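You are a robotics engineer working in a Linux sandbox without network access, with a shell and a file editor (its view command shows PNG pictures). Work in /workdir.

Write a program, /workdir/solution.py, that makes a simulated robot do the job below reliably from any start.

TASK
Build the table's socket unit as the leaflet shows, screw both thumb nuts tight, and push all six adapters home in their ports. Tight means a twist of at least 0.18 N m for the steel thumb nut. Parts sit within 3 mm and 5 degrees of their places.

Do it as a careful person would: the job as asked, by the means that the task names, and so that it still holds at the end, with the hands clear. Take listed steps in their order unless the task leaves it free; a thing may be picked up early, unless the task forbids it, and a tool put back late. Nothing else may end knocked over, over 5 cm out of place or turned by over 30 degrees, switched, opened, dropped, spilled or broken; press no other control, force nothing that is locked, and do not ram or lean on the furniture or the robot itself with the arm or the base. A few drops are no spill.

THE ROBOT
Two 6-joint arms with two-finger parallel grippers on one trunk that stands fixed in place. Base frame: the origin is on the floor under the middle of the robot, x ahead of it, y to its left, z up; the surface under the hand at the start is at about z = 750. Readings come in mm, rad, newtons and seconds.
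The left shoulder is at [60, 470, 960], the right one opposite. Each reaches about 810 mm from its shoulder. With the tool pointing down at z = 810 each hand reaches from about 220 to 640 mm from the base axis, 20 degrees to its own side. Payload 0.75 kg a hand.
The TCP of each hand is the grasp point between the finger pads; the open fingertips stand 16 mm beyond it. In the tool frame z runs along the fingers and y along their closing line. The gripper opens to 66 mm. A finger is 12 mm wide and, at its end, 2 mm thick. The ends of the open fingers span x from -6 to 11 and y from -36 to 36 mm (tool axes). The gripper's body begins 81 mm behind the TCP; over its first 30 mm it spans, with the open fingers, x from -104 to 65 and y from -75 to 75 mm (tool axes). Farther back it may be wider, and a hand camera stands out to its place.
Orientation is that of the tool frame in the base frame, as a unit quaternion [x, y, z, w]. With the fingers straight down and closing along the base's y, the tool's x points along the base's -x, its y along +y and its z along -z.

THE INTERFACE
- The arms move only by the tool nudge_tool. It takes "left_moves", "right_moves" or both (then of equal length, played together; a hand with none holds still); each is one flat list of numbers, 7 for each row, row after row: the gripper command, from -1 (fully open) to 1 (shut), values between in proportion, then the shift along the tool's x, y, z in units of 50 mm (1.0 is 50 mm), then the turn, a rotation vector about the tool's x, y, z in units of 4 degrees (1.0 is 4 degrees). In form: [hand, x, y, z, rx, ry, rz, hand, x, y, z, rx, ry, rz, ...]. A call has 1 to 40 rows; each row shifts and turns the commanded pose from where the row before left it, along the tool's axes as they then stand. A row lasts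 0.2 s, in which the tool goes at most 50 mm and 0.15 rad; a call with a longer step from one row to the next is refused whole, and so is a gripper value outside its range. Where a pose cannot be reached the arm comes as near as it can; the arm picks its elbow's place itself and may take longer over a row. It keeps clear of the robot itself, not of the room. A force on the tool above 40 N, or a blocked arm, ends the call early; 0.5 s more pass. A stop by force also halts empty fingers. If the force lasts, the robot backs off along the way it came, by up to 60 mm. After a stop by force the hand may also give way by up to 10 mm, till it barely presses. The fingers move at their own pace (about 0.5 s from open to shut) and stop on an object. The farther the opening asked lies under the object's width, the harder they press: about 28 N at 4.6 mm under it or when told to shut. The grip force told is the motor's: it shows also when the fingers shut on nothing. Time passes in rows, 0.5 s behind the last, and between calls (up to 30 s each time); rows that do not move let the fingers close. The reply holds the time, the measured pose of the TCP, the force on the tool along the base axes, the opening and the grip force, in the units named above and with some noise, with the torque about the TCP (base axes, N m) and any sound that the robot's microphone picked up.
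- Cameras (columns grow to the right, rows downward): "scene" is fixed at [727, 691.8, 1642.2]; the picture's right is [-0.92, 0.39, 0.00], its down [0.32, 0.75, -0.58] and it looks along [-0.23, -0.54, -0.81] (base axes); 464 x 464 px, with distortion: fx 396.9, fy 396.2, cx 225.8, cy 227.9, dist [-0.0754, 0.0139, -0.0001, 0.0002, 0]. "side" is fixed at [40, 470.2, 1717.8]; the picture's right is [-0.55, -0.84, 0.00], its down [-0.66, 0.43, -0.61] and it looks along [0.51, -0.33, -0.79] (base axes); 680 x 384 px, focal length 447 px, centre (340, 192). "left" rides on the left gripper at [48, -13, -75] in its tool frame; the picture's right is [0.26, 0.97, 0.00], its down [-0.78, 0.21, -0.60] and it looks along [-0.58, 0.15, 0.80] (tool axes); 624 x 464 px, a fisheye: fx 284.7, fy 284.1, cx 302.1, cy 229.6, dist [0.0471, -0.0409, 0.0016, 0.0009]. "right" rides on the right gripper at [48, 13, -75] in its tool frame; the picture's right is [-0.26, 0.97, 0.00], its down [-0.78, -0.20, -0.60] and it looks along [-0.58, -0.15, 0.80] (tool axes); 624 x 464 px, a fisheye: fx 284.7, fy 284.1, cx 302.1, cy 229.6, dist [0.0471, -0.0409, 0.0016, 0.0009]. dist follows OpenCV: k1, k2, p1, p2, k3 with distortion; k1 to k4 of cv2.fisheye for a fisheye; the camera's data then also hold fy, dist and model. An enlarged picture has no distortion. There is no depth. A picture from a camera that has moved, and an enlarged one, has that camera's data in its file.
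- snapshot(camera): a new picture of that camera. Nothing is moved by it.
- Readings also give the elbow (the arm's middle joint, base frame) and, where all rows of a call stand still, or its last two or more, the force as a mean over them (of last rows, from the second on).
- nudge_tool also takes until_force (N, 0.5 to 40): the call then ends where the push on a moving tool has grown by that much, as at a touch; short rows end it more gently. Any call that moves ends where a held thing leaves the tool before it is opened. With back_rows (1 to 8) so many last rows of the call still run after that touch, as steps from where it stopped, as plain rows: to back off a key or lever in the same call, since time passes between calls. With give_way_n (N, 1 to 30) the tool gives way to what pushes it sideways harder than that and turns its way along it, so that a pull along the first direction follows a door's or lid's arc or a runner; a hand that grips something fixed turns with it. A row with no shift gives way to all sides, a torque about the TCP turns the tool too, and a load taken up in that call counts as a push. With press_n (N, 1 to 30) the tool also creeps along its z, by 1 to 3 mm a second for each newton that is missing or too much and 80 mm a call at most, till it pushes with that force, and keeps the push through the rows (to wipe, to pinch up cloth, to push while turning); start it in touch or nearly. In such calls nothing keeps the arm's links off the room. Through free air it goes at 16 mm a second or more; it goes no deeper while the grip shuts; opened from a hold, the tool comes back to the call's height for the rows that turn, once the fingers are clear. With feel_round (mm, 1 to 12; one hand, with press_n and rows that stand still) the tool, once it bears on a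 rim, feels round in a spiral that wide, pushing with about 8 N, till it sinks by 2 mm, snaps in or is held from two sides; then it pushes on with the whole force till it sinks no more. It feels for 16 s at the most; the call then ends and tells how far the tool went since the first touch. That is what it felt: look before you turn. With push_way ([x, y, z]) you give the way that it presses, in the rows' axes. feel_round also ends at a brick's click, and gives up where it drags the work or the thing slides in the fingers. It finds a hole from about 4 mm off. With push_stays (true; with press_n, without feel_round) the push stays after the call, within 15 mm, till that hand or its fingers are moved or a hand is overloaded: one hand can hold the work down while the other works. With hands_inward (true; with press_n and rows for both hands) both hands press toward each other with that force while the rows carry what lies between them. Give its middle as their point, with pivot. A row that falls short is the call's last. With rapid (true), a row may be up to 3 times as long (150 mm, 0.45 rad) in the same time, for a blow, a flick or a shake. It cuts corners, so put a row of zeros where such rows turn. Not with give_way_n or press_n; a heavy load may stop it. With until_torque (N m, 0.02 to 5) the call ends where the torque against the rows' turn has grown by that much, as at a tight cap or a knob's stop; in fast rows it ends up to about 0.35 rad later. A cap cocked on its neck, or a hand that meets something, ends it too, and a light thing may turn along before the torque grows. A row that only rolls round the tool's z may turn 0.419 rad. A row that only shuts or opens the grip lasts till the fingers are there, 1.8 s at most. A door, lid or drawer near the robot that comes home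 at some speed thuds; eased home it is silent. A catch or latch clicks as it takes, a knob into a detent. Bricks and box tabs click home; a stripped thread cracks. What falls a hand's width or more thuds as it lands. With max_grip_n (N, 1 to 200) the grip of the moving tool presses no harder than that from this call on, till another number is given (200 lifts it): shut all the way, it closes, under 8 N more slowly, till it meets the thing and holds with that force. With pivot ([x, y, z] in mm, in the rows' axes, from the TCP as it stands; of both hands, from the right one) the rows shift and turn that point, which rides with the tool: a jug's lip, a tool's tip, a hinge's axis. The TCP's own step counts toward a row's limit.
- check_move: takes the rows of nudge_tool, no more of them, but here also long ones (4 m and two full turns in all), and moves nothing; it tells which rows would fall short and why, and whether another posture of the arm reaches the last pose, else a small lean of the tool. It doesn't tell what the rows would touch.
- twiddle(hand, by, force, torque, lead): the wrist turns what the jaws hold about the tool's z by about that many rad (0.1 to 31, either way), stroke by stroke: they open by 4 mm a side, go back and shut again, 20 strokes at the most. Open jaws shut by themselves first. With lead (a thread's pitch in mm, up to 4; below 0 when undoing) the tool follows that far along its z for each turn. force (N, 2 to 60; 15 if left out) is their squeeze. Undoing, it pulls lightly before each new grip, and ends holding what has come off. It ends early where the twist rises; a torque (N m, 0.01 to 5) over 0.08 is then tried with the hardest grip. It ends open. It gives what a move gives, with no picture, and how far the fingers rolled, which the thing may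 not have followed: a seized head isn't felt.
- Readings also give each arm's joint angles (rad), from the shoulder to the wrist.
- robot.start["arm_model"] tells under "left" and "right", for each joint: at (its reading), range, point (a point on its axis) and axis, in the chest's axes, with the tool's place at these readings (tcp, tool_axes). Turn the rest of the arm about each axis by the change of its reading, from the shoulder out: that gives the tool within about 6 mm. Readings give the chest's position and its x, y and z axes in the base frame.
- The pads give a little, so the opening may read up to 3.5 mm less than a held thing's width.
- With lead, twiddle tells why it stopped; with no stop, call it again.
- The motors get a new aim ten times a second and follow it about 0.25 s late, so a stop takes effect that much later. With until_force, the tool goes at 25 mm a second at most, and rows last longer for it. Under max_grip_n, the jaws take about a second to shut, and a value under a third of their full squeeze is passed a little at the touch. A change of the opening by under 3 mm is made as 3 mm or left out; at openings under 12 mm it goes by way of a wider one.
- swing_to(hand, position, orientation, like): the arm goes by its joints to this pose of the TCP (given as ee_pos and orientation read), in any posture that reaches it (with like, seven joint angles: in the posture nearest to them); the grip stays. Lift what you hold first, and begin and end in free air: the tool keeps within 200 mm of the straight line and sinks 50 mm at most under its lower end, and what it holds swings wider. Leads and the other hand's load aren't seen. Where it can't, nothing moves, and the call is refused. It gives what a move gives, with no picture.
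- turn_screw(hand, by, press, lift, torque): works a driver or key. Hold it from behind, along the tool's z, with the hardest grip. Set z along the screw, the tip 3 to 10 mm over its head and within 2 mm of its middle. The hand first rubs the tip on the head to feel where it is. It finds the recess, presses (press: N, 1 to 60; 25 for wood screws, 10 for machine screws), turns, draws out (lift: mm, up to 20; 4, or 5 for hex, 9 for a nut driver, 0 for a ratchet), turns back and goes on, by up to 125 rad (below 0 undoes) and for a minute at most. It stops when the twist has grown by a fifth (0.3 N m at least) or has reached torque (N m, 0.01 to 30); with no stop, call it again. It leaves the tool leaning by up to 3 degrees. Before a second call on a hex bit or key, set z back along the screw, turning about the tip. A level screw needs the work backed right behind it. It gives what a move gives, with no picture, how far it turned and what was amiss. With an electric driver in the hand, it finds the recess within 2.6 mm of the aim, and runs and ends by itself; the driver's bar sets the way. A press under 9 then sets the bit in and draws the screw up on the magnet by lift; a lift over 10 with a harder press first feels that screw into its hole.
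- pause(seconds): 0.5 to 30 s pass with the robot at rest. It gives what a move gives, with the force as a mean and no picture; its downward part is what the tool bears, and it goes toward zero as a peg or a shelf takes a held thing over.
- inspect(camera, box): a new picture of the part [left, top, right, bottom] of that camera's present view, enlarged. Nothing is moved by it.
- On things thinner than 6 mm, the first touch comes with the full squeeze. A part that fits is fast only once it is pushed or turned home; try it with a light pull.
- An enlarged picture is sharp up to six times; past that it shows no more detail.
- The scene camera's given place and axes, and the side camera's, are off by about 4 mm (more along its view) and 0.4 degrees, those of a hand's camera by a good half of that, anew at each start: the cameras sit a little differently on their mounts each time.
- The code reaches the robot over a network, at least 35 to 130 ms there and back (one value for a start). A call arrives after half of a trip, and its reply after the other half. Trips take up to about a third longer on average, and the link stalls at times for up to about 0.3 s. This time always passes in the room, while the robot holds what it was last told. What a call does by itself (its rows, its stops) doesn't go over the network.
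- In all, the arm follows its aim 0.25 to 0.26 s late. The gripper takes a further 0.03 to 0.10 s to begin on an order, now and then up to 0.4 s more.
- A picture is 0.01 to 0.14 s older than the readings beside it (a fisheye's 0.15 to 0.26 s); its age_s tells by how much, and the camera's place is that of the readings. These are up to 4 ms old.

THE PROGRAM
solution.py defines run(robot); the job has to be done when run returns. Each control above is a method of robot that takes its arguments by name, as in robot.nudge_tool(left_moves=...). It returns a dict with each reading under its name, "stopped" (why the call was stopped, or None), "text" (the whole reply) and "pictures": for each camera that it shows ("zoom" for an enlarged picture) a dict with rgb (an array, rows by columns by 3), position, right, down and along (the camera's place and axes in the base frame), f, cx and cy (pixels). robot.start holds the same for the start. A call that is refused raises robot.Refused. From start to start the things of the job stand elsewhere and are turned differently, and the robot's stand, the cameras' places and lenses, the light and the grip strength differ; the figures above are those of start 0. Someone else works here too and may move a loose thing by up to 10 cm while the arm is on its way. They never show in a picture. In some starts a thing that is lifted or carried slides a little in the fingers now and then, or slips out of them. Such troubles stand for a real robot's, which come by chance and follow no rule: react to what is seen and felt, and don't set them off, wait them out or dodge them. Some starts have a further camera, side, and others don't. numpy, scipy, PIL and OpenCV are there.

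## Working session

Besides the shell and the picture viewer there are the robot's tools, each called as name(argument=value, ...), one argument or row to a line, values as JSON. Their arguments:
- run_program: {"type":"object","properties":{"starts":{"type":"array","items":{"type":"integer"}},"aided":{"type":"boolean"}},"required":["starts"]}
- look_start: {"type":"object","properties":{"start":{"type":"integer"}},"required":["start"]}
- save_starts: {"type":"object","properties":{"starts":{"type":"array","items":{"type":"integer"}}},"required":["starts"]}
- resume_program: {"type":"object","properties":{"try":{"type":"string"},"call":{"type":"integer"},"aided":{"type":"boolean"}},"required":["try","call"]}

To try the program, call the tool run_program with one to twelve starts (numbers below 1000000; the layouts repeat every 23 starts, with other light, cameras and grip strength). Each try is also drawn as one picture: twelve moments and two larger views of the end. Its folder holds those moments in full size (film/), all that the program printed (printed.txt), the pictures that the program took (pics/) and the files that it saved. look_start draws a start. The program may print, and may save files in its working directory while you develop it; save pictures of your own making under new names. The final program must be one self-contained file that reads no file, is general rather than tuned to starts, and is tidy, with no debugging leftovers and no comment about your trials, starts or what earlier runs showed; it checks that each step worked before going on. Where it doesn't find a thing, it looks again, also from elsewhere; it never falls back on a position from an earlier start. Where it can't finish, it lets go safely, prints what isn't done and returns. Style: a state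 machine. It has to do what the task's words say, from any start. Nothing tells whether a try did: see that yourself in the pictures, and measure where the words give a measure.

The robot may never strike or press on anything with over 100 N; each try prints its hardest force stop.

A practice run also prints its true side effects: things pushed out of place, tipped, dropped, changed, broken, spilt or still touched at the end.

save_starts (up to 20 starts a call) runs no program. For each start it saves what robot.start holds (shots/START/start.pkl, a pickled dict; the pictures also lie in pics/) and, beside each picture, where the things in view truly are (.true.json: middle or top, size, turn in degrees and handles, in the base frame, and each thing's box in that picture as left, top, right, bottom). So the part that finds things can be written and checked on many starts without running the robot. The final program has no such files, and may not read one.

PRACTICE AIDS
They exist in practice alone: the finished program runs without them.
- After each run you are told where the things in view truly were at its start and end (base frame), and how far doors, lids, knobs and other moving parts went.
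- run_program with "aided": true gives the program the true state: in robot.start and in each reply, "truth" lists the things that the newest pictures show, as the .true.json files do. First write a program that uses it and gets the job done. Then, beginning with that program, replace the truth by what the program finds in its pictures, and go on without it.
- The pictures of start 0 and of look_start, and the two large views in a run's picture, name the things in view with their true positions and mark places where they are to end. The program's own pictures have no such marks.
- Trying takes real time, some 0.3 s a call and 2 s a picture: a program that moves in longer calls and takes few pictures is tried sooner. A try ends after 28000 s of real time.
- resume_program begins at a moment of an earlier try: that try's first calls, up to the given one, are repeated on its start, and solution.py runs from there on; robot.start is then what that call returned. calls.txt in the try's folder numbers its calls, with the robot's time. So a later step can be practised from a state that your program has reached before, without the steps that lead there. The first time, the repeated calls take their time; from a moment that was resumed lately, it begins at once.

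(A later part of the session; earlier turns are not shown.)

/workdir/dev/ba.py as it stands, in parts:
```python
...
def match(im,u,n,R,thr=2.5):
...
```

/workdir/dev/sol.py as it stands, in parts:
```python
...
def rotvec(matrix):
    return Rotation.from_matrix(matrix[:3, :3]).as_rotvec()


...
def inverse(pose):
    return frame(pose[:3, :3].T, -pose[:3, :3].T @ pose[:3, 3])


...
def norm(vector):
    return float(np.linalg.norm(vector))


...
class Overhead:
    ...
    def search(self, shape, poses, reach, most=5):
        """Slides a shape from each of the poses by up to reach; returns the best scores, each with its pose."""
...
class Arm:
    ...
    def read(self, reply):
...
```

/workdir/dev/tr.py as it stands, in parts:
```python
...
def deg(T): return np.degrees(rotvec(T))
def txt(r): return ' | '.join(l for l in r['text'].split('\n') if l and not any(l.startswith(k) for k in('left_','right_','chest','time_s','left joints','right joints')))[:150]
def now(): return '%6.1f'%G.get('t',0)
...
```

```bash
cd /workdir && cut -c1-200 runs/021_start17/log.txt
```

```text
   0.0 [0] SURVEY  
left off [ 0.12  0.36 -0.02 -2.42  2.1  -0.13] mnt [-0.09  0.13  0.1 ] [ 0.05 -2.03  1.2 ] H [512.6   6.1 750. ] r[ -0.01  -0.   -89.79]
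right off [ 1.49  0.34 -0.62 -2.44 -0.58  4.01] mnt [-0.09  0.09  0.13] [ 0.23 -0.81 -1.64] H [512.8   5.6 750. ] r[ -0.01  -0.   -89.66]
  66.5 [26] TAKE black module left w45 5H>5H to [512. 116.]
  71.2     #10 black module sup 0.89 n 163 moved [-6.59  7.34 -1.09] [-0.4  0.3  0.1] TRUE switch module [568.0, 416.0, 772.0] y-99.0 t0
  75.7     crept [-0.   0.4 -1.2] [ 0.1 -0.1  0.2] 
  77.2     shut 43.9 33.1
  80.2     #11 load sup 0.87 n 144 change [-0.1  0.3 -0.1] r[ 0.14  0.11 -0.24] w 43.9 TRUE switch module [565.0, 417.0, 814.0] y-99.0 t1
  80.2 [35] INSERT black module left w45 5H>5H to [512. 116.]
  89.3     #12 load sup 0.86 n 144 change [ 0.   0.  -0.2] r[-0.14  0.06  0.09] w 43.9 TRUE switch module [515.0, 111.0, 812.0] y90.0 t0
  89.3     #13 housing [ 0.1 -0.8 -0.1] r[-0.16 -0.03 -0.07]
  89.3     seat rel [-0.1  0.1 32.2] r[ 0.04  0.   -0.  ]
  91.0     crept [-0.2  0.2  0.5] [-0.  0. -0.] rel [ 0.2  0.3 26.6] r[ 0.04  0.01 -0.03]
  92.2     crept [-0.1 -0.1  0.1] [-0.   0.1 -0.1] rel [-0.1  0.2 21.2] r[ 0.05  0.02 -0.06]
 110.9       ! nudge_tool the left tool went since the first touch: [0.0, 0.5, -0.5]
 110.9     feel rel [-0.6 -0.3  0. ] r[ 0.03  0.8  -0.28] F [-0. -1. 11.]
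 113.6     press 8 rel [-0.7  0.4 -0.1] r[ 0.    0.31 -0.09] F [-6.  5. 11.]
 118.6 [48] CHECK black module 
 118.6     #14 black module sup 0.87 n 134 moved [-0.74  1.07  1.06] [0.6 0.4 0.2] TRUE switch module [515.0, 111.0, 780.0] y90.0 t0
 118.6 [49] TAKE white module left w45 15H>15H to [512.  77.]
 125.6     #15 white module sup 0.92 n 207 moved [-6.23  5.82  0.22] [0.1 0.4 0.3] TRUE mains module [420.0, 345.0, 776.0] y-90.0 t0
 129.9     crept [-0.6  0.6 -0.2] [0.2 0.1 0. ] 
 131.4     shut 43.9 33.0
 134.3     #16 load sup 0.94 n 153 change [-0.1  0.1  0.2] r[-0.18 -0.21 -0.2 ] w 43.9 TRUE mains module [420.0, 345.0, 820.0] y-90.0 t0
 134.3 [58] INSERT white module left w45 15H>15H to [512.  77.]
 143.4     #17 load sup 0.92 n 152 change [-0.1 -0.1  0.1] r[0.3  0.04 0.16] w 43.9 TRUE mains module [517.0, 72.0, 808.0] y90.0 t0
 143.4     #18 housing [ 0.1 -0.6 -0.1] r[-0.11 -0.06 -0.05]
 143.4     seat rel [ 1.3 -2.8 30.4] r[-0.57 -0.    0.23]
 145.1     crept [ 0.9  0.5 -0. ] [ 0.  -0.4 -0.1] rel [ 0.5 -1.1 26.1] r[-0.43 -0.01 -0.06]
 146.3     crept [ 0.2 -0.1 -0.6] [-0.2 -0.1  0. ] rel [-0.2 -0.2 20.5] r[-0.08  0.16  0.03]
 153.6       ! nudge_tool the left tool went since the first touch: [-1.4, 1.0, -17.4] | stopped in row 2 (left hand): it sank and bears again, or is held from two sides; the c
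 153.6     feel rel [-0.9 -0.4  0.9] r[-0.97  1.09  0.06] F [-3.  4.  9.]
 156.2     press 8 rel [-0.4  0.3  0.5] r[-0.02  0.55 -0.01] F [-7.  6. 12.]
 161.3 [71] CHECK white module 
 161.3     #19 white module sup 0.82 n 234 moved [-0.37  0.97  1.32] [ 0.8  0.4 -0.1] TRUE mains module [515.0, 71.0, 779.0] y90.0 t0
 161.3 [72] TAKE red module left w45 20L>20L to [512.  28.]
 166.8     #20 red module sup 0.97 n 178 moved [-4.69  6.17  1.38] [ 0.1  0.5 -0.1] TRUE mains module [401.0, 32.0, 771.0] y-56.0 t0
 170.7     crept [ 0.3 -0.4  1.7] [-0.  -0.1  0.1] 
 172.3     shut 43.9 33.0
 175.2     #21 load sup 0.95 n 151 change [-0.6 -0.   0.2] r[ 0.05 -0.1   0.05] w 43.9 TRUE mains module [400.0, 33.0, 813.0] y-56.0 t0
 175.2 [81] INSERT red module left w45 20L>20L to [512.  28.]
 179.8     #22 load sup 0.90 n 151 change [-0. -0.  0.] r[-0.04 -0.09 -0.12] w 43.9 TRUE mains module [515.0, 21.0, 809.0] y-90.0 t0
 179.8     #23 housing [-0.1 -0.4 -0. ] r[-0.13 -0.04 -0.09]
 179.8     seat rel [-0.   0.  30.1] r[-0.06 -0.14  0.35]
 181.3     crept [-0.4  1.  -2.8] [0.2 0.2 0.2] rel [-1.1 -0.6 23.3] r[-0.21  0.18  0.21]
 182.4     crept [-0.5  1.4 -1.5] [0.2 0.4 0.1] rel [-1.5 -0.8 19.6] r[-0.37  0.19  0.09]
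 201.0       ! nudge_tool the left tool went since the first touch: [-0.6, 0.4, -1.4]
 201.0     feel rel [ 0.1  0.  -0.9] r[ 0.72 -2.2  -0.09] F [ 0. -0. 10.]
 203.8     press 8 rel [ 0.   0.5 -1.2] r[-0.02 -0.62 -0.  ] F [-10.   8.  12.]
 208.8 [94] CHECK red module 
 208.8     #24 red module sup 0.89 n 136 moved [0.78 0.67 0.87] [-0.1 -0.1  0.2] TRUE mains module [515.0, 22.0, 779.0] y-90.0 t0
 208.8 [95] TAKE blue module left w45 30L>30L to [512. -12.]
 212.1     #25 blue module sup 0.93 n 111 moved [-7.12  8.07 -1.48] [-0.8  0.2  0.4] TRUE data module [600.0, 360.0, 776.0] y-90.0 t0
 216.3     crept [-0.1 -1.  -0.7] [ 0.  -0.2  0.1] 
 217.9     shut 43.9 32.8
 220.8     #26 load sup 0.94 n 118 change [ 0.4  0.1 -0. ] r[0.39 0.83 0.11] w 43.9 TRUE data module [601.0, 359.0, 821.0] y-90.0 t0
 220.8 [104] INSERT blue module left w45 31L>31L to [512. -12.]
 227.1     #27 load sup 0.90 n 92 change [-0.2  0.1  0.2] r[-0.14 -0.31  0.15] w 43.9 TRUE data module [514.0, -19.0, 809.0] y-90.0 t0
 227.1     #28 housing [ 0.  -0.1  0.1] r[-0.06  0.03 -0.13]
 227.1     seat rel [-0.6 -1.4 29.9] r[ 0.01 -0.38 -0.11]
 228.6     crept [-0.8  0.3 -0.6] [-0.   0.3 -0.1] rel [-0.3 -1.  25.5] r[-0.31 -0.03 -0.09]
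 229.6     crept [-0.3  0.7 -1.3] [ 0.1 -0.1 -0.3] rel [-0.8 -0.3 19.8] r[ 0.05  0.13 -0.28]
 246.2       ! nudge_tool the left tool went since the first touch: [-0.5, 0.7, 0.1] | stops so far: 1, the hardest at 40 N | stopped in row 2 (left hand): the force on the too
 246.2     feel rel [-1.  -0.8  2.8] r[-1.22 -0.39 -0.75] F [-1.  2. 11.]
 247.0       ! swing_to stops so far: 1, the hardest at 40 N
 248.9       ! nudge_tool stops so far: 1, the hardest at 40 N
 248.9     press 8 rel [-0.8 -0.4  1.8] r[-0.46 -0.27 -0.49] F [ 1.  2. 17.]
 249.8       ! swing_to stops so far: 1, the hardest at 40 N
 250.8       ! nudge_tool stops so far: 1, the hardest at 40 N
 252.3       ! nudge_tool stops so far: 1, the hardest at 40 N
 253.9       ! nudge_tool stops so far: 1, the hardest at 40 N
 253.9 [117] CHECK blue module 
 253.9     #29 blue module sup 0.84 n 90 moved [-0.87  1.82  0.43] [-0.8  0.1 -0. ] TRUE data module [514.0, -17.0, 779.0] y-90.0 t0
 253.9 [118] TAKE green module left w45 40L>40L to [513. -43.]
 257.9       ! nudge_tool stops so far: 1, the hardest at 40 N
 257.9     #30 green module sup 0.92 n 128 moved [-6.11  5.98  0.81] [0.2 0.7 0.4] TRUE video module [378.0, 143.0, 771.0] y130.0 t0
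 259.2       ! nudge_tool stops so far: 1, the hardest at 40 N
 260.8       ! nudge_tool stops so far: 1, the hardest at 40 N
 262.0       ! nudge_tool stops so far: 1, the hardest at 40 N
 262.0     crept [1.  0.2 0.1] [0.1 0.1 0.3] 
 263.5       ! nudge_tool stops so far: 1, the hardest at 40 N
 263.5     shut 44.3 32.8
 265.1       ! nudge_tool stops so far: 1, the hardest at 40 N
 266.6       ! nudge_tool stops so far: 1, the hardest at 40 N
 266.6     #31 load sup 0.83 n 109 change [-5.7 -0.4  4.7] r[ 0.55 -1.81  3.33] w 44.3 TRUE video module [381.0, 136.0, 819.0] y113.0 t2
 266.6 [127] INSERT green module left w45 38L>38L to [513. -43.]
 270.3       ! nudge_tool stops so far: 1, the hardest at 40 N
 271.8       ! nudge_tool stops so far: 1, the hardest at 40 N
 271.8     #32 load sup 0.81 n 78 change [-0.6  0.  -0. ] r[-0.02  1.86  0.06] w 44.3 TRUE video module [514.0, -49.0, 807.0] y90.0 t2
 271.8     #33 housing [-0.  -1.  -0.3] r[-0.17  0.03 -0.11]
 271.8     seat rel [ 1.8 -0.2 30.4] r[-0.08 -2.07  0.02]
 273.2       ! nudge_tool stops so far: 1, the hardest at 40 N
 273.2     crept [-2.  -1.6  0.1] [ 0.6 -0.3  0.1] rel [-1.2  1.9 26.1] r[-0.35 -0.56  0.07]
 274.5       ! nudge_tool stops so far: 1, the hardest at 40 N
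 274.5     crept [-1.6 -0.6  0.9] [-0.1 -0.2 -0.4] rel [-0.7  1.7 22. ] r[-0.21  0.08 -0.37]
 281.9       ! nudge_tool the left tool went since the first touch: [-0.6, 1.9, -5.6] | stops so far: 1, the hardest at 40 N | stopped in row 2 (left hand): it sank and bears a
 281.9     feel rel [-3.6 -0.3 13.6] r[-0.58  4.68  0.43] F [-2.  3. 10.]
 282.7       ! swing_to stops so far: 1, the hardest at 40 N
 284.2       ! nudge_tool stops so far: 1, the hardest at 40 N
 284.2     #34 load sup 0.55 n 75 change [-2.9  0.2 -1.9] r[ 1.09 -1.26 -1.27] w 43.9 TRUE video module [515.0, -49.0, 810.0] y93.0 t11
 284.2     #35 housing [-0.  -0.7 -0.3] r[-0.09  0.03 -0.08]
 284.2     seat rel [-0.8 -0.7 33. ] r[1.74 1.37 0.4 ]
 286.0       ! nudge_tool stops so far: 1, the hardest at 40 N
 286.0     crept [ 0.2  0.7 -1.1] [0.  0.5 0.2] rel [ 0.7  0.1 24.9] r[ 0.47 -0.04  0.15]
 287.0       ! nudge_tool stops so far: 1, the hardest at 40 N
 287.0     crept [ 0.1 -0.9 -0.7] [-0.1  0.1  0.2] rel [-0.9 -0.1 20.4] r[0.09 0.06 0.25]
 304.5       ! nudge_tool the left tool went since the first touch: [-0.7, 2.6, -5.6] | stops so far: 1, the hardest at 40 N
 304.5     feel rel [ 0.3 -0.3 12.5] r[-1.46  2.73  0.74] F [ 0.  2. 11.]
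 305.4       ! swing_to stops so far: 1, the hardest at 40 N
 307.2       ! nudge_tool stops so far: 1, the hardest at 40 N
 307.2     press 8 rel [-0.  -1.1  7.6] r[ 0.03  0.75 -0.41] F [-17.  18.  21.]
 308.1       ! swing_to stops so far: 1, the hardest at 40 N
 309.2       ! nudge_tool stops so far: 1, the hardest at 40 N
 310.6       ! nudge_tool stops so far: 1, the hardest at 40 N
 312.3       ! nudge_tool stops so far: 1, the hardest at 40 N
 312.3 [147] CHECK green module 
 312.3     #36 green module sup 0.38 n 81 moved [1.74 8.34 3.39] [  0.4  -0.1 -10.2] TRUE video module [515.0, -46.0, 791.0] y90.0 t30
 312.3 [148] TAKE yellow module left w27 25L>25L to [318.   1.]
 316.7       ! nudge_tool stops so far: 1, the hardest at 40 N
 316.7     #37 yellow module sup 0.96 n 96 moved [-6.46  9.29 -1.3 ] [-0.4  0.1 -0. ] TRUE network module [691.0, 361.0, 771.0] y45.0 t0
 318.3       ! nudge_tool stops so far: 1, the hardest at 40 N
 319.8       ! nudge_tool stops so far: 1, the hardest at 40 N
 321.2       ! nudge_tool stops so far: 1, the hardest at 40 N
 321.2     crept [ 2.4 -0.2  3.4] [-0.2 -0.8  0.2] 
 322.3       ! nudge_tool stops so far: 1, the hardest at 40 N
 322.3     shut 25.8 33.0
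 323.7       ! nudge_tool stops so far: 1, the hardest at 40 N
 325.1       ! nudge_tool stops so far: 1, the hardest at 40 N
 325.1     #38 load sup 0.96 n 94 change [1.  0.2 0.4] r[ 0.42  0.57 -0.08] w 25.8 TRUE network module [691.0, 361.0, 812.0] y45.0 t1
 325.1 [157] LAY_DOWN yellow module left w27 26L>26L to [318.   1.]
 331.4       ! nudge_tool stops so far: 1, the hardest at 40 N
 332.9       ! nudge_tool stops so far: 1, the hardest at 40 N
 335.2       ! nudge_tool stops so far: 1, the hardest at 40 N
 335.2     press 4 at [320.  -1. 752.] F [-4.  8. 14.]
 336.1       ! swing_to stops so far: 1, the hardest at 40 N
 337.1       ! nudge_tool stops so far: 1, the hardest at 40 N
 338.6       ! nudge_tool stops so far: 1, the hardest at 40 N
 340.2       ! nudge_tool stops so far: 1, the hardest at 40 N
 340.2 [164] TAKE yellow module right w45 15H>15H to [513. -73.]
 344.2       ! nudge_tool stops so far: 1, the hardest at 40 N
 347.9       ! nudge_tool stops so far: 1, the hardest at 40 N
 347.9     #39 yellow module sup 0.90 n 161 moved [ 1.65 -1.71  0.82] [-1.  -1.4 -0. ] TRUE network module [324.0, -6.0, 771.0] y89.0 t0
 349.5       ! nudge_tool stops so far: 1, the hardest at 40 N
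 350.9       ! nudge_tool stops so far: 1, the hardest at 40 N
 352.2       ! nudge_tool stops so far: 1, the hardest at 40 N
 352.2     crept [ 1.8 -1.3 -0.4] [-0.3 -0.2  0.1] 
 353.7       ! nudge_tool stops so far: 1, the hardest at 40 N
 353.7     shut 44.1 33.3
 355.2       ! nudge_tool stops so far: 1, the hardest at 40 N
 356.6       ! nudge_tool stops so far: 1, the hardest at 40 N
 356.6     #40 load sup 0.81 n 123 change [0.6 0.8 0.6] r[0.46 1.01 0.07] w 44.1 TRUE network module [322.0, -6.0, 812.0] y90.0 t0
 356.6 [174] INSERT yellow module right w45 14H>14H to [513. -73.]
 359.9       ! nudge_tool stops so far: 1, the hardest at 40 N
 361.4       ! nudge_tool stops so far: 1, the hardest at 40 N
 361.4     #41 load sup 0.76 n 124 change [ 0.2 -0.  -0.3] r[-0.22 -0.07 -0.2 ] w 44.1 TRUE network module [512.0, -80.0, 811.0] y90.0 t1
 361.4     #42 housing [-0.3 -0.6 -0.2] r[0.01 0.04 0.09]
 361.4     seat rel [-0.3  0.6 33.5] r[-0.03  0.05 -0.06]
 363.0       ! nudge_tool stops so far: 1, the hardest at 40 N
 363.0     crept [-1.  -0.6  0.5] [-0.  -0.2 -0. ] rel [-0.6  0.9 26.6] r[-0.18  0.03 -0.04]
 364.3       ! nudge_tool stops so far: 1, the hardest at 40 N
 364.3     crept [-1.4 -0.1 -1.2] [-0.2  0.3  0.2] rel [-0.2  1.5 19.9] r[0.27 0.22 0.19]
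 367.7       ! nudge_tool the right tool went since the first touch: [2.5, -0.2, -17.3] | stops so far: 1, the hardest at 40 N | stopped in row 2 (right hand): it sank and bear
 367.7     feel rel [ 0.6 -1.6  1.9] r[0.67 0.17 0.43] F [-10.  -8.   7.]
 368.5       ! swing_to stops so far: 1, the hardest at 40 N
 370.4       ! nudge_tool stops so far: 1, the hardest at 40 N
 370.4     press 8 rel [ 0.8 -1.4  1.1] r[-0.02 -0.31  0.41] F [10.  6. 17.]
 371.3       ! swing_to stops so far: 1, the hardest at 40 N
 372.3       ! nudge_tool stops so far: 1, the hardest at 40 N
 373.8       ! nudge_tool stops so far: 1, the hardest at 40 N
 375.4       ! nudge_tool stops so far: 1, the hardest at 40 N
 375.4 [187] CHECK yellow module 
 375.4     #43 yellow module sup 0.87 n 112 moved [0.71 0.11 1.17] [ 0.2 -1.6  0.4] TRUE network module [514.0, -79.0, 779.0] y90.0 t0
 375.4 [188] TAKE orange module left w27 10L>10L to [320.  -2.]
 379.5       ! nudge_tool stops so far: 1, the hardest at 40 N
 382.6       ! nudge_tool stops so far: 1, the hardest at 40 N
 382.6     #44 orange module sup 0.91 n 78 moved [-7.35  7.8  -0.43] [-0.   0.5  0.2] TRUE audio module [600.0, 305.0, 776.0] y-90.0 t0
 384.1       ! nudge_tool stops so far: 1, the hardest at 40 N
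 385.4       ! nudge_tool stops so far: 1, the hardest at 40 N
 386.6       ! nudge_tool stops so far: 1, the hardest at 40 N
 386.6     crept [ 0.9 -0.6 -0.6] [-0.3 -0.2  0.1] 
 388.2       ! nudge_tool stops so far: 1, the hardest at 40 N
 388.2     shut 25.8 33.1
 389.7       ! nudge_tool stops so far: 1, the hardest at 40 N
 391.3       ! nudge_tool stops so far: 1, the hardest at 40 N
 391.3     #45 load sup 0.98 n 81 change [0.4 0.2 0.4] r[ 0.08  0.14 -0.07] w 25.8 TRUE audio module [599.0, 305.0, 818.0] y-90.0 t1
 391.3 [198] LAY_DOWN orange module left w27 10L>10L to [320.  -2.]
 395.5       ! nudge_tool stops so far: 1, the hardest at 40 N
 396.9       ! nudge_tool stops so far: 1, the hardest at 40 N
 399.1       ! nudge_tool stops so far: 1, the hardest at 40 N
 399.1     press 4 at [320.  -3. 752.] F [-3.  6. 15.]
 400.0       ! swing_to stops so far: 1, the hardest at 40 N
 401.1       ! nudge_tool stops so far: 1, the hardest at 40 N
 402.5       ! nudge_tool stops so far: 1, the hardest at 40 N
 404.2       ! nudge_tool stops so far: 1, the hardest at 40 N
 404.2 [205] TAKE orange module right w45 10L>10L to [ 513. -104.]
 407.9       ! nudge_tool stops so far: 1, the hardest at 40 N
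 411.8       ! nudge_tool stops so far: 1, the hardest at 40 N
 411.8     #46 orange module sup 0.92 n 129 moved [-0.31 -1.76  0.21] [-0.1  0.4  0.2] TRUE audio module [323.0, -8.0, 771.0] y-150.0 t0
 413.3       ! nudge_tool stops so far: 1, the hardest at 40 N
 414.8       ! nudge_tool stops so far: 1, the hardest at 40 N
 416.0       ! nudge_tool stops so far: 1, the hardest at 40 N
 416.0     crept [-0.3  0.2 -0.5] [ 0.2  0.  -0.1] 
 417.6       ! nudge_tool stops so far: 1, the hardest at 40 N
 417.6     shut 44.1 33.1
 419.0       ! nudge_tool stops so far: 1, the hardest at 40 N
 420.5       ! nudge_tool stops so far: 1, the hardest at 40 N
 420.5     #47 load sup 0.91 n 116 change [0.9 0.9 0.1] r[ 0.1  -0.08  0.07] w 44.1 TRUE audio module [321.0, -9.0, 811.0] y-150.0 t1
 420.5 [215] INSERT orange module right w45 10L>10L to [ 513. -104.]
 424.9       ! nudge_tool stops so far: 1, the hardest at 40 N
 426.3       ! nudge_tool stops so far: 1, the hardest at 40 N
 426.3     #48 load sup 0.87 n 116 change [ 0.2  0.  -0.2] r[-0.08 -0.05 -0.02] w 44.1 TRUE audio module [515.0, -110.0, 808.0] y-90.0 t0
 426.3     #49 housing [-0.4 -0.6  0.2] r[0.01 0.03 0.17]
 426.3     seat rel [ 2.5  0.2 29.7] r[-0.15 -0.11 -0.48]
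 427.9       ! nudge_tool stops so far: 1, the hardest at 40 N
 427.9     crept [ 1.2 -0.9  1.2] [-0.2 -0.3 -0.2] rel [ 1.   1.3 27.2] r[ 0.28 -0.16 -0.18]
 429.1       ! nudge_tool stops so far: 1, the hardest at 40 N
 429.1     crept [ 0.  -0.6  1.3] [-0.1 -0.2  0.1] rel [ 0.7  0.2 22.4] r[ 0.21 -0.08  0.1 ]
 447.5       ! nudge_tool the right tool went since the first touch: [-1.4, -1.1, 0.6] | stops so far: 1, the hardest at 40 N
 447.5     feel rel [ 1.7 -0.2  2. ] r[ 1.56  1.76 -0.51] F [ 3. -1. 11.]
 448.4       ! swing_to stops so far: 1, the hardest at 40 N
 450.3       ! nudge_tool stops so far: 1, the hardest at 40 N
 450.3     press 8 rel [1.6 0.4 1.3] r[-0.26  0.16 -0.18] F [-15. -11.  17.]
 451.2       ! swing_to stops so far: 1, the hardest at 40 N
 452.3       ! nudge_tool stops so far: 1, the hardest at 40 N
 453.8       ! nudge_tool stops so far: 1, the hardest at 40 N
 455.4       ! nudge_tool stops so far: 1, the hardest at 40 N
 455.4 [228] CHECK orange module 
 455.4     #50 orange module sup 0.84 n 104 moved [ 0.66 -0.01  1.32] [ 0.3 -0.6 -0.4] TRUE audio module [514.0, -109.0, 779.0] y-90.0 t0
 455.4 [229] TAKE grey hood left w9 35H>30H to [ 270. -100.]
 464.4       ! nudge_tool stops so far: 1, the hardest at 40 N
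 468.0       ! nudge_tool stops so far: 1, the hardest at 40 N
 468.0     #51 grey hood sup 0.92 n 550 moved [-2.25  6.88  0.01] [-0.2  0.3  0.7] TRUE socket hood [621.0, 13.0, 760.0] y-90.0 t0
 469.6       ! nudge_tool stops so far: 1, the hardest at 40 N
 471.1       ! nudge_tool stops so far: 1, the hardest at 40 N
 472.3       ! nudge_tool stops so far: 1, the hardest at 40 N
 472.3     crept [-0.7  0.3  0.1] [0.3 0.1 0.2] 
 473.4       ! nudge_tool stops so far: 1, the hardest at 40 N
 473.4     shut 8.4 33.4
 474.8       ! nudge_tool stops so far: 1, the hardest at 40 N
 476.2       ! nudge_tool stops so far: 1, the hardest at 40 N
 476.2     #52 load sup 0.95 n 272 change [ 1.3 -0.2 -0.3] r[2.29 0.01 1.38] w 8.4 TRUE socket hood [620.0, 12.0, 806.0] y-90.0 t21
 476.2 [239] LAY_DOWN grey hood left w9 30H>30H to [ 270. -100.]
 482.0       ! nudge_tool stops so far: 1, the hardest at 40 N
 483.5       ! nudge_tool stops so far: 1, the hardest at 40 N
 485.7       ! nudge_tool stops so far: 1, the hardest at 40 N
 485.7     press 4 at [272. -99. 752.] F [-5. 11. 15.]
 486.6       ! swing_to stops so far: 1, the hardest at 40 N
 487.6       ! nudge_tool stops so far: 1, the hardest at 40 N
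 489.1       ! nudge_tool stops so far: 1, the hardest at 40 N
 490.7       ! nudge_tool stops so far: 1, the hardest at 40 N
 490.7 [246] TAKE grey hood left w59 25L>25L to [512.   6.]
 497.7       ! nudge_tool stops so far: 1, the hardest at 40 N
 497.7     #53 grey hood sup 0.94 n 425 moved [ 1.35 -1.12  1.75] [-0.1  0.8  0.1] TRUE socket hood [275.0, -105.0, 760.0] y-90.0 t0
 499.2       ! nudge_tool stops so far: 1, the hardest at 40 N
 500.7       ! nudge_tool stops so far: 1, the hardest at 40 N
 501.9       ! nudge_tool stops so far: 1, the hardest at 40 N
 501.9     crept [ 0.6 -0.1  0.8] [-0.1  0.   0.2] 
 503.5       ! nudge_tool stops so far: 1, the hardest at 40 N
 503.5     shut 58.6 33.1
 505.0       ! nudge_tool stops so far: 1, the hardest at 40 N
 506.4       ! nudge_tool stops so far: 1, the hardest at 40 N
 506.4     #54 load sup 0.90 n 329 change [-0.9  0.2  0. ] r[ 0.23 -0.34  0.27] w 58.6 TRUE socket hood [273.0, -104.0, 798.0] y-91.0 t1
 506.4 [255] stop insert
real 531 s
```

View /workdir/runs/021_start17/film.png

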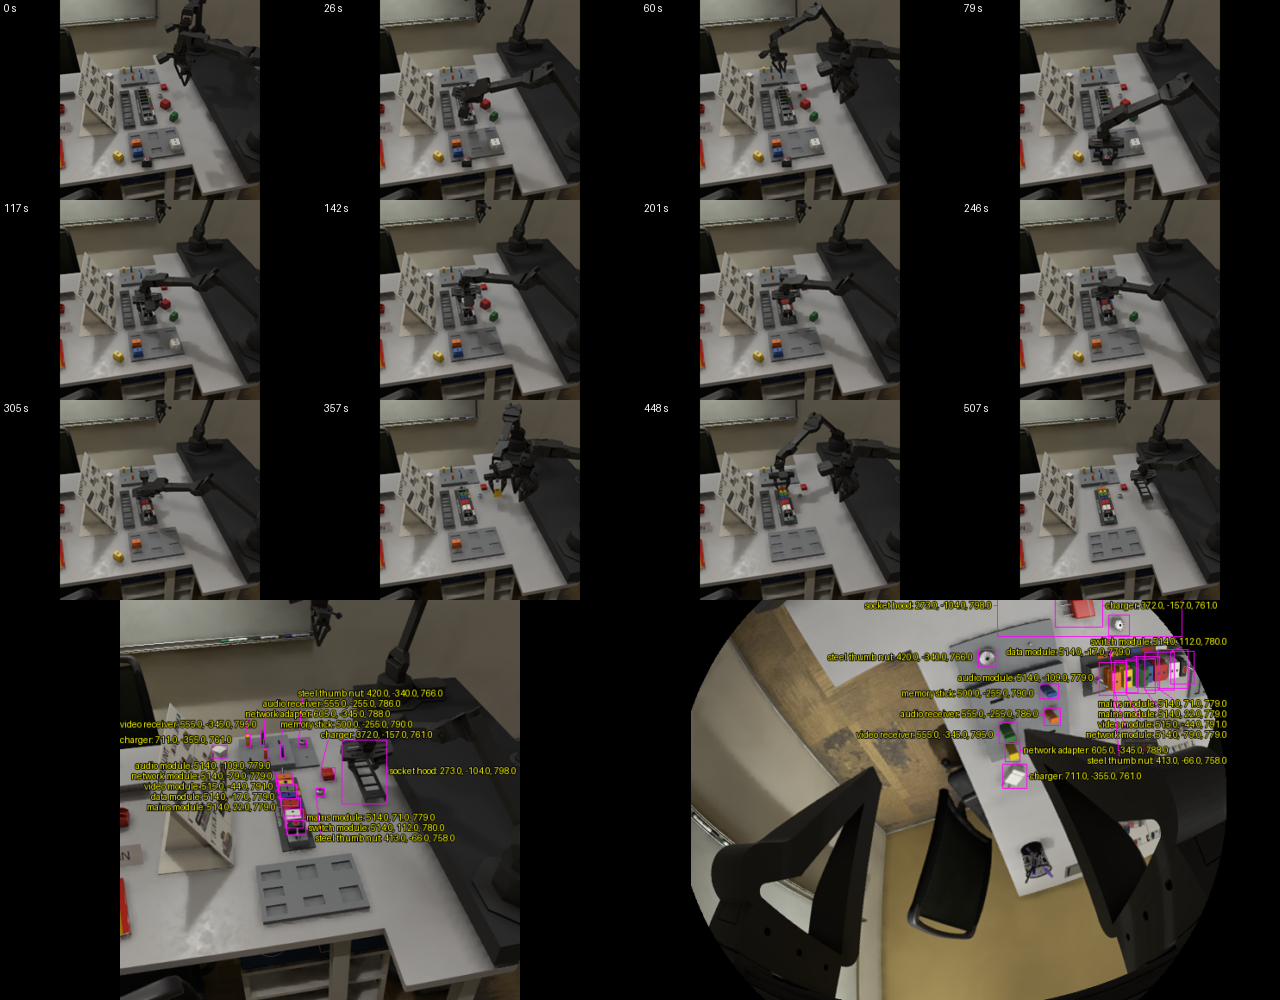

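```bash
cd /workdir && python3 - <<'E'
import re
s=open('dev/tr.py').read()
s=s.replace("'chest','time_s',","'chest','time_s','stops so far',")
s=s.replace("""    return f"{st.arm.name} w{st.grasp.width:.0f} {sl(S)}>{sl(T)} to {st.goal[:2,3].round()}\"""","""    p=G['job'].part; tw=np.degrees(norm(rotvec(inverse(p.pose)@st.source))) if G['job'].state=='take' else 0
    return f"{st.arm.name} w{st.grasp.width:.0f} {sl(S)}{f'~{tw:.0f}' if tw>1 else ''}>{sl(T)} to {st.goal[:2,3].round()}\"""")
open('dev/tr.py','w').write(s)
E
cat > dev/lg.py <<'E'
"lg.py RUN [t0 [t1]] [-pattern to drop] [+pattern to keep only]"
import sys,re,glob
a=sys.argv[2:]; nums=[float(x) for x in a if re.fullmatch(r'[\d.]+',x)]+[0,1e9][len([x for x in a if re.fullmatch(r'[\d.]+',x)]):]
drop=[x[1:] for x in a if x[0]=='-']; only=[x[1:] for x in a if x[0]=='+']
for f in sorted(glob.glob(f'/workdir/runs/{sys.argv[1]}*/log.txt')):
    print('==',f.split('/')[-2]); t=0
    for l in open(f):
        m=re.match(r'\s*(\d+\.\d) ',l); t=float(m.group(1)) if m else t
        if not nums[0]<=t<=nums[1] or re.search(r'! \w+ stops so far[^|]*$',l) or any(re.search(d,l) for d in drop): continue
        if only and not any(re.search(o,l) for o in only): continue
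        l=re.sub(r'stops so far[^|]*\|','',l); l=re.sub(r'TRUE [a-z ]+','T',l); l=re.sub(r'(\d)\.0\b',r'\1',l); l=re.sub(r'(\d)\.(?=[ \]])',r'\1',l); l=re.sub(r'(\.\d)\d+',r'\1',l) if 'sup' not in l else re.sub(r'(?<!sup \d)(\.\d)\d+',r'\1',l)
        l=re.sub(r'nudge_tool the \w+ tool went since the first touch:','went',l); l=re.sub(r'stopped in row \d+ \(\w+ hand\):','stop:',l); l=re.sub(r'-0(?=[ \]])','0',l)
        print(re.sub(r'\s+',' ',l).replace('[ ','[').replace(' ]',']').replace(', ',' ').strip()[:150])
E
python3 dev/lg.py 021_start[057] '+TAKE|feel|went|TROUBLE|LAY|Trace|Error' | head -120
```

```text
== 021_start0
65.5 [26] TAKE black module left w45 5H>5H to [506 165]
106.9 ! went [-1.7 0.3 0.3]
106.9 feel rel [-0.4 0.4 0.7] r[-1.9 1.3 -0.1] F [0 -1 11]
114.4 [49] TAKE white module left w45 5H>5H to [507 125]
147.7 ! went [-0.9 0.7 -17] | stop: it sank and bears again or is held from two sides; the c
147.7 feel rel [-0.9 -0.2 0.6] r[-0.5 0.7 -0.0] F [-2 2 9]
155.2 [72] TAKE red module left w45 30L>30L to [272 100]
170.3 [81] LAY_DOWN red module left w45 30L>30L to [272 100]
185 [88] TAKE red module left w45 10H>10H to [507 76]
222.5 ! went [-1.2 1.1 0] | stop: it sank and bears again or is held from two sides; the com
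222.5 feel rel [-0.5 0.4 0.9] r[-1.3 2.1 0.1] F [1 -1 10]
230 [111] TAKE blue module left w45 20H>20H to [507 36]
268.2 ! went [-1.3 1.2 -0.1]
268.2 feel rel [0.9 -0.5 0.8] r[1.4 -1.9 -1.4] F [0 -1 10]
275.8 [134] TAKE green module left w45 25H>25H to [507 5]
312.3 ! went [-1.2 0.2 -0.7]
312.3 feel rel [0.8 -0.2 0] r[1.6 -2.3 0.6] F [1 -2 10]
320.2 [157] TAKE yellow module left w45 50L>50L to [319 2]
337 [166] LAY_DOWN yellow module left w45 52L>52L to [319 2]
352.9 [173] TAKE yellow module right w45 20L>20L to [507 -26]
395.8 ! went [0.5 -2.8 -0.7]
395.8 feel rel [1.1 -4.3 18.6] r[-2.0 -1.9 0.7] F [1 -1 11]
411 ! went [-3 -1.8 -16] | stop: it sank and bears again or is held from two sides; th
411 feel rel [-0.4 0.6 2.6] r[-2.9 -1.5 -0.6] F [3 -1 9]
418.4 [204] TAKE orange module left w45 40L>40L to [507 -57]
448 ! went [0.6 -0.8 5.9] | stop: the force on the too
448 feel rel [1 1.5 23.5] r[0.8 -1.2 -2.2] F [-11 11 10]
460.6 ! went [-1.6 2.2 -14.8] | stop: it sank and bears
460.6 feel rel [-2.3 0 2.9] r[0.7 -1.9 -0.1] F [-2 1 10]
468.2 [235] TAKE grey hood left w59 41L>40L to [507 54]
== 021_start5
63.7 [26] TAKE black module left w45 10H>10H to [522 107]
101.7 ! went [0.3 1.1 -0.3]
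101.7 feel rel [-0.5 -0.7 0.4] r[-0.0 1.0 -0.2] F [-2 -2 11]
109.2 [49] TAKE white module left w45 15H>15H to [521 67]
139.4 ! went [0 -0.2 -16.4] | stop: it sank and bears again or is held from two sides; the c
139.4 feel rel [-0.6 -0.4 0.5] r[-0.1 0.2 0.0] F [-1 1 7]
146.9 [72] TAKE red module left w45 25H>25H to [521 19]
181.6 ! went [-1.1 0.7 -0.5] | stop: it sank and bears again or is held from two sides; the co
181.6 feel rel [1 -0.3 0.7] r[1.7 -2.7 0.6] F [0 0 10]
189.3 [95] TAKE blue module left w45 35L>35L to [521 -21]
231 ! went [-1.9 4.6 -2.9]
231 feel rel [-1.7 0.6 15.7] r[0.8 -2.3 5.5] F [0 0 11]
233.2 TROUBLE a straight way is out of reach
234.9 [116] LAY_DOWN blue module left w45 28L>28L to [297 -100]
246.7 [123] TAKE blue module right w45 25H>25H to [521 -21]
284.9 ! went [-1.1 -2.6 -17.4] | stop: it sank and bears again or is held from two sides; th
284.9 feel rel [0.3 1.8 3] r[2.4 3.1 -1.0] F [2 0 10]
292.4 [147] TAKE green module right w45 20H>20H to [521 -52]
328.6 ! went [-0.1 0 -16.4] | stop: it sank and bears again or is held from two sides; the
328.6 feel rel [0.2 0.9 0.3] r[-0.0 0.3 -0.0] F [-1 -2 7]
336.1 [172] TAKE yellow module left w45 35L>35L to [321 -2]
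343.7 TROUBLE the yellow module needs another grasp
345.4 [176] TAKE yellow module left w45 38L>40L to [321 -2]
355.8 [185] LAY_DOWN yellow module left w45 39L>39L to [321 -2]
370 [192] TAKE yellow module right w45 15L>15L to [521 -83]
401.4 ! went [-1.1 -1.2 -16.4] | stop: it sank and bears again or is held from two sides; th
401.4 feel rel [1.1 -0.5 2] r[0.0 0.4 0.2] F [-2 -2 10]
408.9 [216] TAKE orange module left w27 10L>10L to [320 -2]
424.1 [226] LAY_DOWN orange module left w27 10L>10L to [321 -2]
436.5 [233] TAKE orange module right w45 10L>10L to [520 -114]
479.2 ! went [-2.1 -1.4 0.1]
479.2 feel rel [1.2 -1.7 1.2] r[1.3 1.5 0.5] F [2 0 11]
486.8 [257] TAKE grey hood left w9 35H>30H to [295 -100]
500.7 TROUBLE the grey hood needs another grasp
502.3 [261] TAKE grey hood left w9 46L>35L to [295 100]
521.7 TROUBLE the fingers missed the grey hood
523.1 [269] TAKE grey hood left w9 31H>20H to [295 100]
543.3 [278] LAY_DOWN grey hood left w9 20H>20H to [295 100]
557.9 [285] TAKE grey hood right w59 30L>30L to [521 -3]
== 021_start7
76.3 [27] TAKE black module left w45 35L>35L to [522 111]
89 TROUBLE no clear way was found
90.8 TROUBLE no clear way was found
107.3 ! went [-1.1 0.8 -14.3] | stop: it sank and bears again or is held from two sides; the c
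107.3 feel rel [-1.5 -0.2 3.4] r[0.7 -0.9 0.5] F [-2 3 10]
114.6 [52] TAKE white module left w45 15H>15H to [522 71]
156.4 ! went [-0.1 0 -1]
156.4 feel rel [-5.5 -5.4 17.4] r[-2.1 2.6 -0.7] F [2 -1 10]
179.6 ! went [-1.3 0.7 -0.4]
179.6 feel rel [0 0.3 0.6] r[-1.3 2.1 -0.1] F [1 -3 10]
187 [82] TAKE red module left w45 25H>25H to [522 23]
212.6 ! went [-1.2 0.9 -16.9] | stop: it sank and bears again or is held from two sides; the c
212.6 feel rel [0.5 0.4 1] r[0.8 -1.3 0.2] F [-3 4 9]
220 [105] TAKE blue module left w45 35L>35L to [521 -17]
250.2 ! went [-1 0.9 -12.8] | stop: it sank and bears again or is held from two sides; the c
250.2 feel rel [-0.9 0 4.6] r[0.1 -1.1 0.6] F [-5 5 10]
257.5 [128] TAKE green module right w45 25H>25H to [521 -48]
290.9 ! went [-2.1 -2.3 -17] | stop: it sank and bears again or is held from two sides; th
290.9 feel rel [1.3 -0.2 0.8] r[1.4 1.4 -0.2] F [-4 -3 9]
298.6 [152] TAKE yellow module left w27 30L>30L to [318 1]
314.1 [162] LAY_DOWN yellow module left w27 31L>31L to [318 1]
327.7 [169] TAKE yellow module right w45 15L>15L to [521 -79]
357.5 ! went [-2.7 -1.7 -16.3] | stop: it sank and bears again or is held from two sides; th
357.5 feel rel [0.2 1.2 2.6] r[-1.5 -1.3 -0.1] F [4 1 9]
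364.8 [193] TAKE orange module left w27 10L>10L to [320 -2]
379.7 [203] LAY_DOWN orange module left w27 10L>10L to [320 -2]
392.1 [210] TAKE orange module right w45 10L>10L to [521 -110]
422.5 ! went [-0.5 -0.1 -16.1] | stop: it sank and bears again or is held from two sides; th
422.5 feel rel [-1.1 -0.6 0.8] r[0.9 0.9 0.0] F [0 0 8]
430.2 [234] TAKE grey hood left w9 43H>30H to [295 -100]
446.6 TROUBLE the grey hood needs another grasp
448.3 [238] TAKE grey hood left w9 34H>30H to [295 -100]
464.1 [247] LAY_DOWN grey hood left w9 30H>30H to [295 -100]
478.1 [254] TAKE grey hood left w59 30L>30L to [521 1]
```

```bash
cd /workdir && python3 dev/lg.py 021_start7 76 180 -CHECK; python3 dev/lg.py 021_start0 368 462 -CHECK;  python3 dev/lg.py 021_start5 200 235;  python3 dev/lg.py 021_start5 486 545
```

```text
== 021_start7
76.3 [27] TAKE black module left w45 35L>35L to [522 111]
80.4 #10 black module sup 0.89 n 149 moved [5.9 1.0 -0.4] [0.3 1.4 -0.7] T[724 253 772] y-34 t0
84.7 crept [-0.1 1.4 -0.1] [0.2 0.3 -0.1]
86.2 shut 43.7 30.9
89 #11 load sup 0.80 n 137 change [0.6 -0.1 -0.5] r[-0.2 0.5 0.0] w 43.7 T[721 252 811] y-35 t1
89 [36] INSERT black module left w45 35L>35L to [522 111]
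89 TROUBLE no clear way was found
89 [36] RECOVER black module
90.8 [37] INSERT black module left w45 35L>35L to [522 111]
90.8 TROUBLE no clear way was found
90.8 [37] RECOVER black module
92.3 [38] INSERT black module left w45 35L>35L to [522 111]
98 #12 load sup 0.83 n 131 change [0 -0.1 0] r[0.5 -0.1 0.0] w 43.7 T[514 109 810] y-90 t2
98 #13 housing [0.1 -1 0.2] r[-0.1 -0.0 -0.2]
98 seat rel [0.2 -0.9 30] r[-0.0 -0.1 -0.2]
99.5 crept [-0.6 0.1 -0.6] [-0.1 0 -0.2] rel [0 -0.7 25.5] r[-0.0 -0.1 -0.2]
100.5 crept [-0.3 0.9 -0.3] [0.2 -0.1 0] rel [-1 -0.3 20.8] r[0.0 0.2 0.0]
107.3 ! went [-1.1 0.8 -14.3] | stop: it sank and bears again or is held from two sides; the c
107.3 feel rel [-1.5 -0.2 3.4] r[0.7 -0.9 0.5] F [-2 3 10]
109.8 press 8 rel [-1.7 -0.1 3] r[-0.0 -0.1 0.2] F [-14 8 19]
114.6 #14 black module sup 0.87 n 120 moved [-0.1 0.8 0.2] [0.8 0.2 -0.3] T[515 110 780] y-90 t0
114.6 [52] TAKE white module left w45 15H>15H to [522 71]
118.1 #15 white module sup 0.86 n 184 moved [7.7 1.9 0.8] [-0.4 0.3 -0.3] T[420 345 776] y-90 t0
122 crept [-0.7 0.6 -0.8] [0.2 0 -0.2]
123.5 shut 43.9 31.4
126.3 #16 load sup 0.94 n 153 change [0 0 0.3] r[-0.1 0.4 -0.2] w 43.9 T[420 344 820] y-90 t0
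126.3 [61] INSERT white module left w45 15H>15H to [522 71]
135.3 #17 load sup 0.82 n 152 change [-1.1 -0.1 0.7] r[0.4 -2.1 0.1] w 43.9 T[515 69 810] y90 t0
135.3 #18 housing [-0.3 -0.2 0.2] r[-0.0 -0.0 -0.0]
135.3 seat rel [0.2 0.2 31.2] r[-0.5 -1.9 -0.3]
136.8 crept [0.5 3.1 -4.3] [0.6 0.3 0.1] rel [3.5 -0.3 21.8] r[0.3 -0.6 0.1]
137.8 crept [-0.5 0.9 -1.1] [0.2 0.2 0] rel [1 0.7 20] r[0.2 -0.2 0.0]
156.4 ! went [-0.1 0 -1]
156.4 feel rel [-5.5 -5.4 17.4] r[-2.1 2.6 -0.7] F [2 -1 10]
158.6 #19 load sup 0.92 n 117 change [0.9 0.1 -0.9] r[0.0 -1 0.1] w 43.9 T[515 69 809] y90 t0
158.6 #20 housing [-0.2 -0.1 0.1] r[-0.0 -0.0 -0.0]
158.6 seat rel [-0.4 0.5 30.7] r[-0.1 -0.7 -0.0]
159.9 crept [0.5 -0.1 1.9] [0 -0.1 0.3] rel [-0.1 -0.5 28] r[-0.1 0.0 0.3]
161.1 crept [-0.2 0 0.8] [-0.3 0 -0.2] rel [-0.2 0.2 21.9] r[0.0 0.3 -0.2]
179.6 ! went [-1.3 0.7 -0.4]
179.6 feel rel [0 0.3 0.6] r[-1.3 2.1 -0.1] F [1 -3 10]
== 021_start0
370.7 #40 load sup 0.87 n 127 change [-0.8 0.4 0.4] r[-0.1 -0.0 0.0] w 44.3 T[328 -5 812] y63 t1
370.7 [183] INSERT yellow module right w45 20L>20L to [507 -26]
375.5 #41 load sup 0.87 n 128 change [0.1 0.1 -0.2] r[0.4 -0.1 0.1] w 44.3 T[518 -30 810] y89 t1
375.5 #42 housing [-0.2 -0.3 -0.4] r[-0.0 0.0 0.0]
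375.5 seat rel [-1.4 -1.8 32.5] r[-0.4 -0.1 -0.5]
377 crept [-0.6 -1.1 0.8] [-0.1 0 -0.2] rel [-1.1 0.6 26.8] r[-0.0 0.0 -0.2]
378.2 crept [1 1.3 0.4] [0.1 -0.3 0.4] rel [1.3 -1.1 21.5] r[-0.3 -0.1 0.4]
395.8 ! went [0.5 -2.8 -0.7]
395.8 feel rel [1.1 -4.3 18.6] r[-2.0 -1.9 0.7] F [1 -1 11]
398.1 #43 load sup 0.87 n 127 change [0.1 0 -0.3] r[-0.7 0.8 -0.0] w 44.3 T[515 -30 807] y90 t1
398.1 #44 housing [0.1 -0.5 -0.2] r[-0.0 -0.1 0.0]
398.1 seat rel [-1.6 0.9 29.1] r[0.7 0.9 0.3]
399.4 crept [-2.2 -0.3 -6.4] [-0.6 0.8 0.3] rel [-0.7 2.7 19.7] r[0.7 0.6 0.2]
400.4 crept [-1.8 -0.6 -2.2] [-0.3 0.4 0.1] rel [-0.8 2 18.9] r[0.3 0.3 0.1]
411 ! went [-3 -1.8 -16] | stop: it sank and bears again or is held from two sides; th
411 feel rel [-0.4 0.6 2.6] r[-2.9 -1.5 -0.6] F [3 -1 9]
413.6 press 8 rel [-0.8 1.1 0.8] r[-0.1 -0.1 -0.0] F [-8 -7 15]
418.4 #45 yellow module sup 0.48 n 96 moved [0.2 3.9 -0.0] [0.3 0.2 -0.2] T[515 -30 779] y90 t0
418.4 [204] TAKE orange module left w45 40L>40L to [507 -57]
426.6 #46 orange module sup 0.95 n 101 moved [-10.8 5.7 -0.6] [0.4 0.4 0.3] T[600 355 776] y-90 t0
430.6 crept [0.5 0.2 2.1] [-0.1 0 -0.1]
432.1 shut 44.3 28.2
434.9 #47 load sup 0.92 n 111 change [0.4 -0.3 -0.3] r[-0.0 -0.6 -0.1] w 44.3 T[597 355 816] y-89 t1
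434.9 [214] INSERT orange module left w45 40L>40L to [507 -57]
441.4 #48 load sup 0.88 n 83 change [-0.3 0 0.2] r[-0.1 0.5 -0.0] w 44.3 T[515 -61 810] y-89 t1
441.4 #49 housing [0 -0.7 0] r[-0.1 -0.0 -0.1]
441.4 seat rel [-0.8 0.9 31.5] r[0.4 0.6 0.1]
442.9 crept [0 0.9 -2.3] [0.2 0 0.1] rel [-1 -0.1 23.8] r[-0.0 0.1 0.0]
443.9 crept [0.2 0.8 0.6] [0.2 0 0.1] rel [-0.9 0.1 21.7] r[-0.0 0.1 0.0]
448 ! went [0.6 -0.8 5.9] | stop: the force on the too
448 feel rel [1 1.5 23.5] r[0.8 -1.2 -2.2] F [-11 11 10]
450 #50 load sup 0.89 n 79 change [-0.2 0 0.1] r[-0.1 1.1 0.0] w 44.3 T[516 -59 806] y-89 t0
450 #51 housing [0.4 -0.3 0.1] r[-0.1 -0.0 -0.1]
450 seat rel [-3.3 0.6 27.7] r[-0.2 1.3 0.4]
451.5 crept [-2.1 -0.1 -2.2] [0 0.6 0.1] rel [0.1 -2.5 23.9] r[-0.6 -0.0 0.0]
452.5 crept [0.3 0.5 1.8] [0.1 -0.1 0.3] rel [-0.5 0.3 22.9] r[0.1 0.0 0.2]
460.6 ! went [-1.6 2.2 -14.8] | stop: it sank and bears
460.6 feel rel [-2.3 0 2.9] r[0.7 -1.9 -0.1] F [-2 1 10]
== 021_start5
200.2 crept [0.6 1.1 -0.2] [0 -0.1 0]
201.8 shut 43.7 33
204.6 #26 load sup 0.94 n 117 change [0.9 0.1 0] r[0.2 -0.3 0.3] w 43.7 T[600 360 817] y-90 t0
204.6 [104] INSERT blue module left w45 35L>35L to [521 -21]
210.6 #27 load sup 0.91 n 88 change [-0.1 0 0.1] r[0 -0.1 0.0] w 43.7 T[516 -20 811] y-90 t1
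210.6 #28 housing [0 -0.3 -0.3] r[-0.0 -0.0 -0.0]
210.6 seat rel [1.1 1.1 33.2] r[0.4 -0.2 0.0]
212.1 crept [0.2 -0.8 -0.9] [-0.1 0.1 0.1] rel [0.9 0.1 25.3] r[-0.0 -0.1 0.0]
213.2 crept [-0.1 -0.5 2.2] [-0.2 -0.2 -0.1] rel [0.6 0 23.3] r[0.1 -0.2 -0.1]
231 ! went [-1.9 4.6 -2.9]
231 feel rel [-1.7 0.6 15.7] r[0.8 -2.3 5.5] F [0 0 11]
233.2 #29 load sup 0.88 n 90 change [-0.7 0.1 -0.9] r[-0.5 -5.9 -0.2] w 43.7 T[515 -19 811] y-89 t7
233.2 #30 housing [0 -0.2 0] r[-0.0 0.0 -0.1]
233.2 seat rel [2.1 0.6 33.3] r[0.4 -6.2 0.9]
233.2 TROUBLE a straight way is out of reach
233.2 [115] RECOVER blue module
234.9 [116] LAY_DOWN blue module left w45 28L>28L to [297 -100]
== 021_start5
486.8 [256] CHECK orange module
486.8 #55 orange module sup 0.83 n 102 moved [-0.5 -0.3 1.2] [0.2 0.1 -0.1] T[515 -110 779] y-90 t0
486.8 [257] TAKE grey hood left w9 35H>30H to [295 -100]
500.7 #56 grey hood sup 0.93 n 524 moved [5.9 -3.8 -0.3] [0 0.2 0] T[618 0 760] y-89 t0
500.7 TROUBLE the grey hood needs another grasp
500.7 [260] RECOVER grey hood
502.3 [261] TAKE grey hood left w9 46L>35L to [295 100]
515.4 #57 grey hood sup 0.89 n 306 moved [-0.1 0.5 0.6] [-0.1 0.2 -0.1] T[618 0 760] y-89 t0
519.7 crept [-0.5 0.8 -0.3] [-0.2 0 0.2]
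520.7 shut 0 25.5
521.7 TROUBLE the fingers missed the grey hood
521.7 [268] RECOVER grey hood
523.1 [269] TAKE grey hood left w9 31H>20H to [295 100]
535.5 #58 grey hood sup 0.92 n 492 moved [0.0 -0.3 -0.6] [0.2 -0.2 0.1] T[618 0 760] y-89 t0
539.5 crept [-0.8 -0.5 0.4] [-0.1 -0.1 0.3]
540.5 shut 8.3 32.7
543.3 #59 load sup 0.94 n 228 change [1.1 -0.2 -1.3] r[1.3 0.3 0.7] w 8.3 T[617 0 812] y-89 t27
543.3 [278] LAY_DOWN grey hood left w9 20H>20H to [295 100]
```

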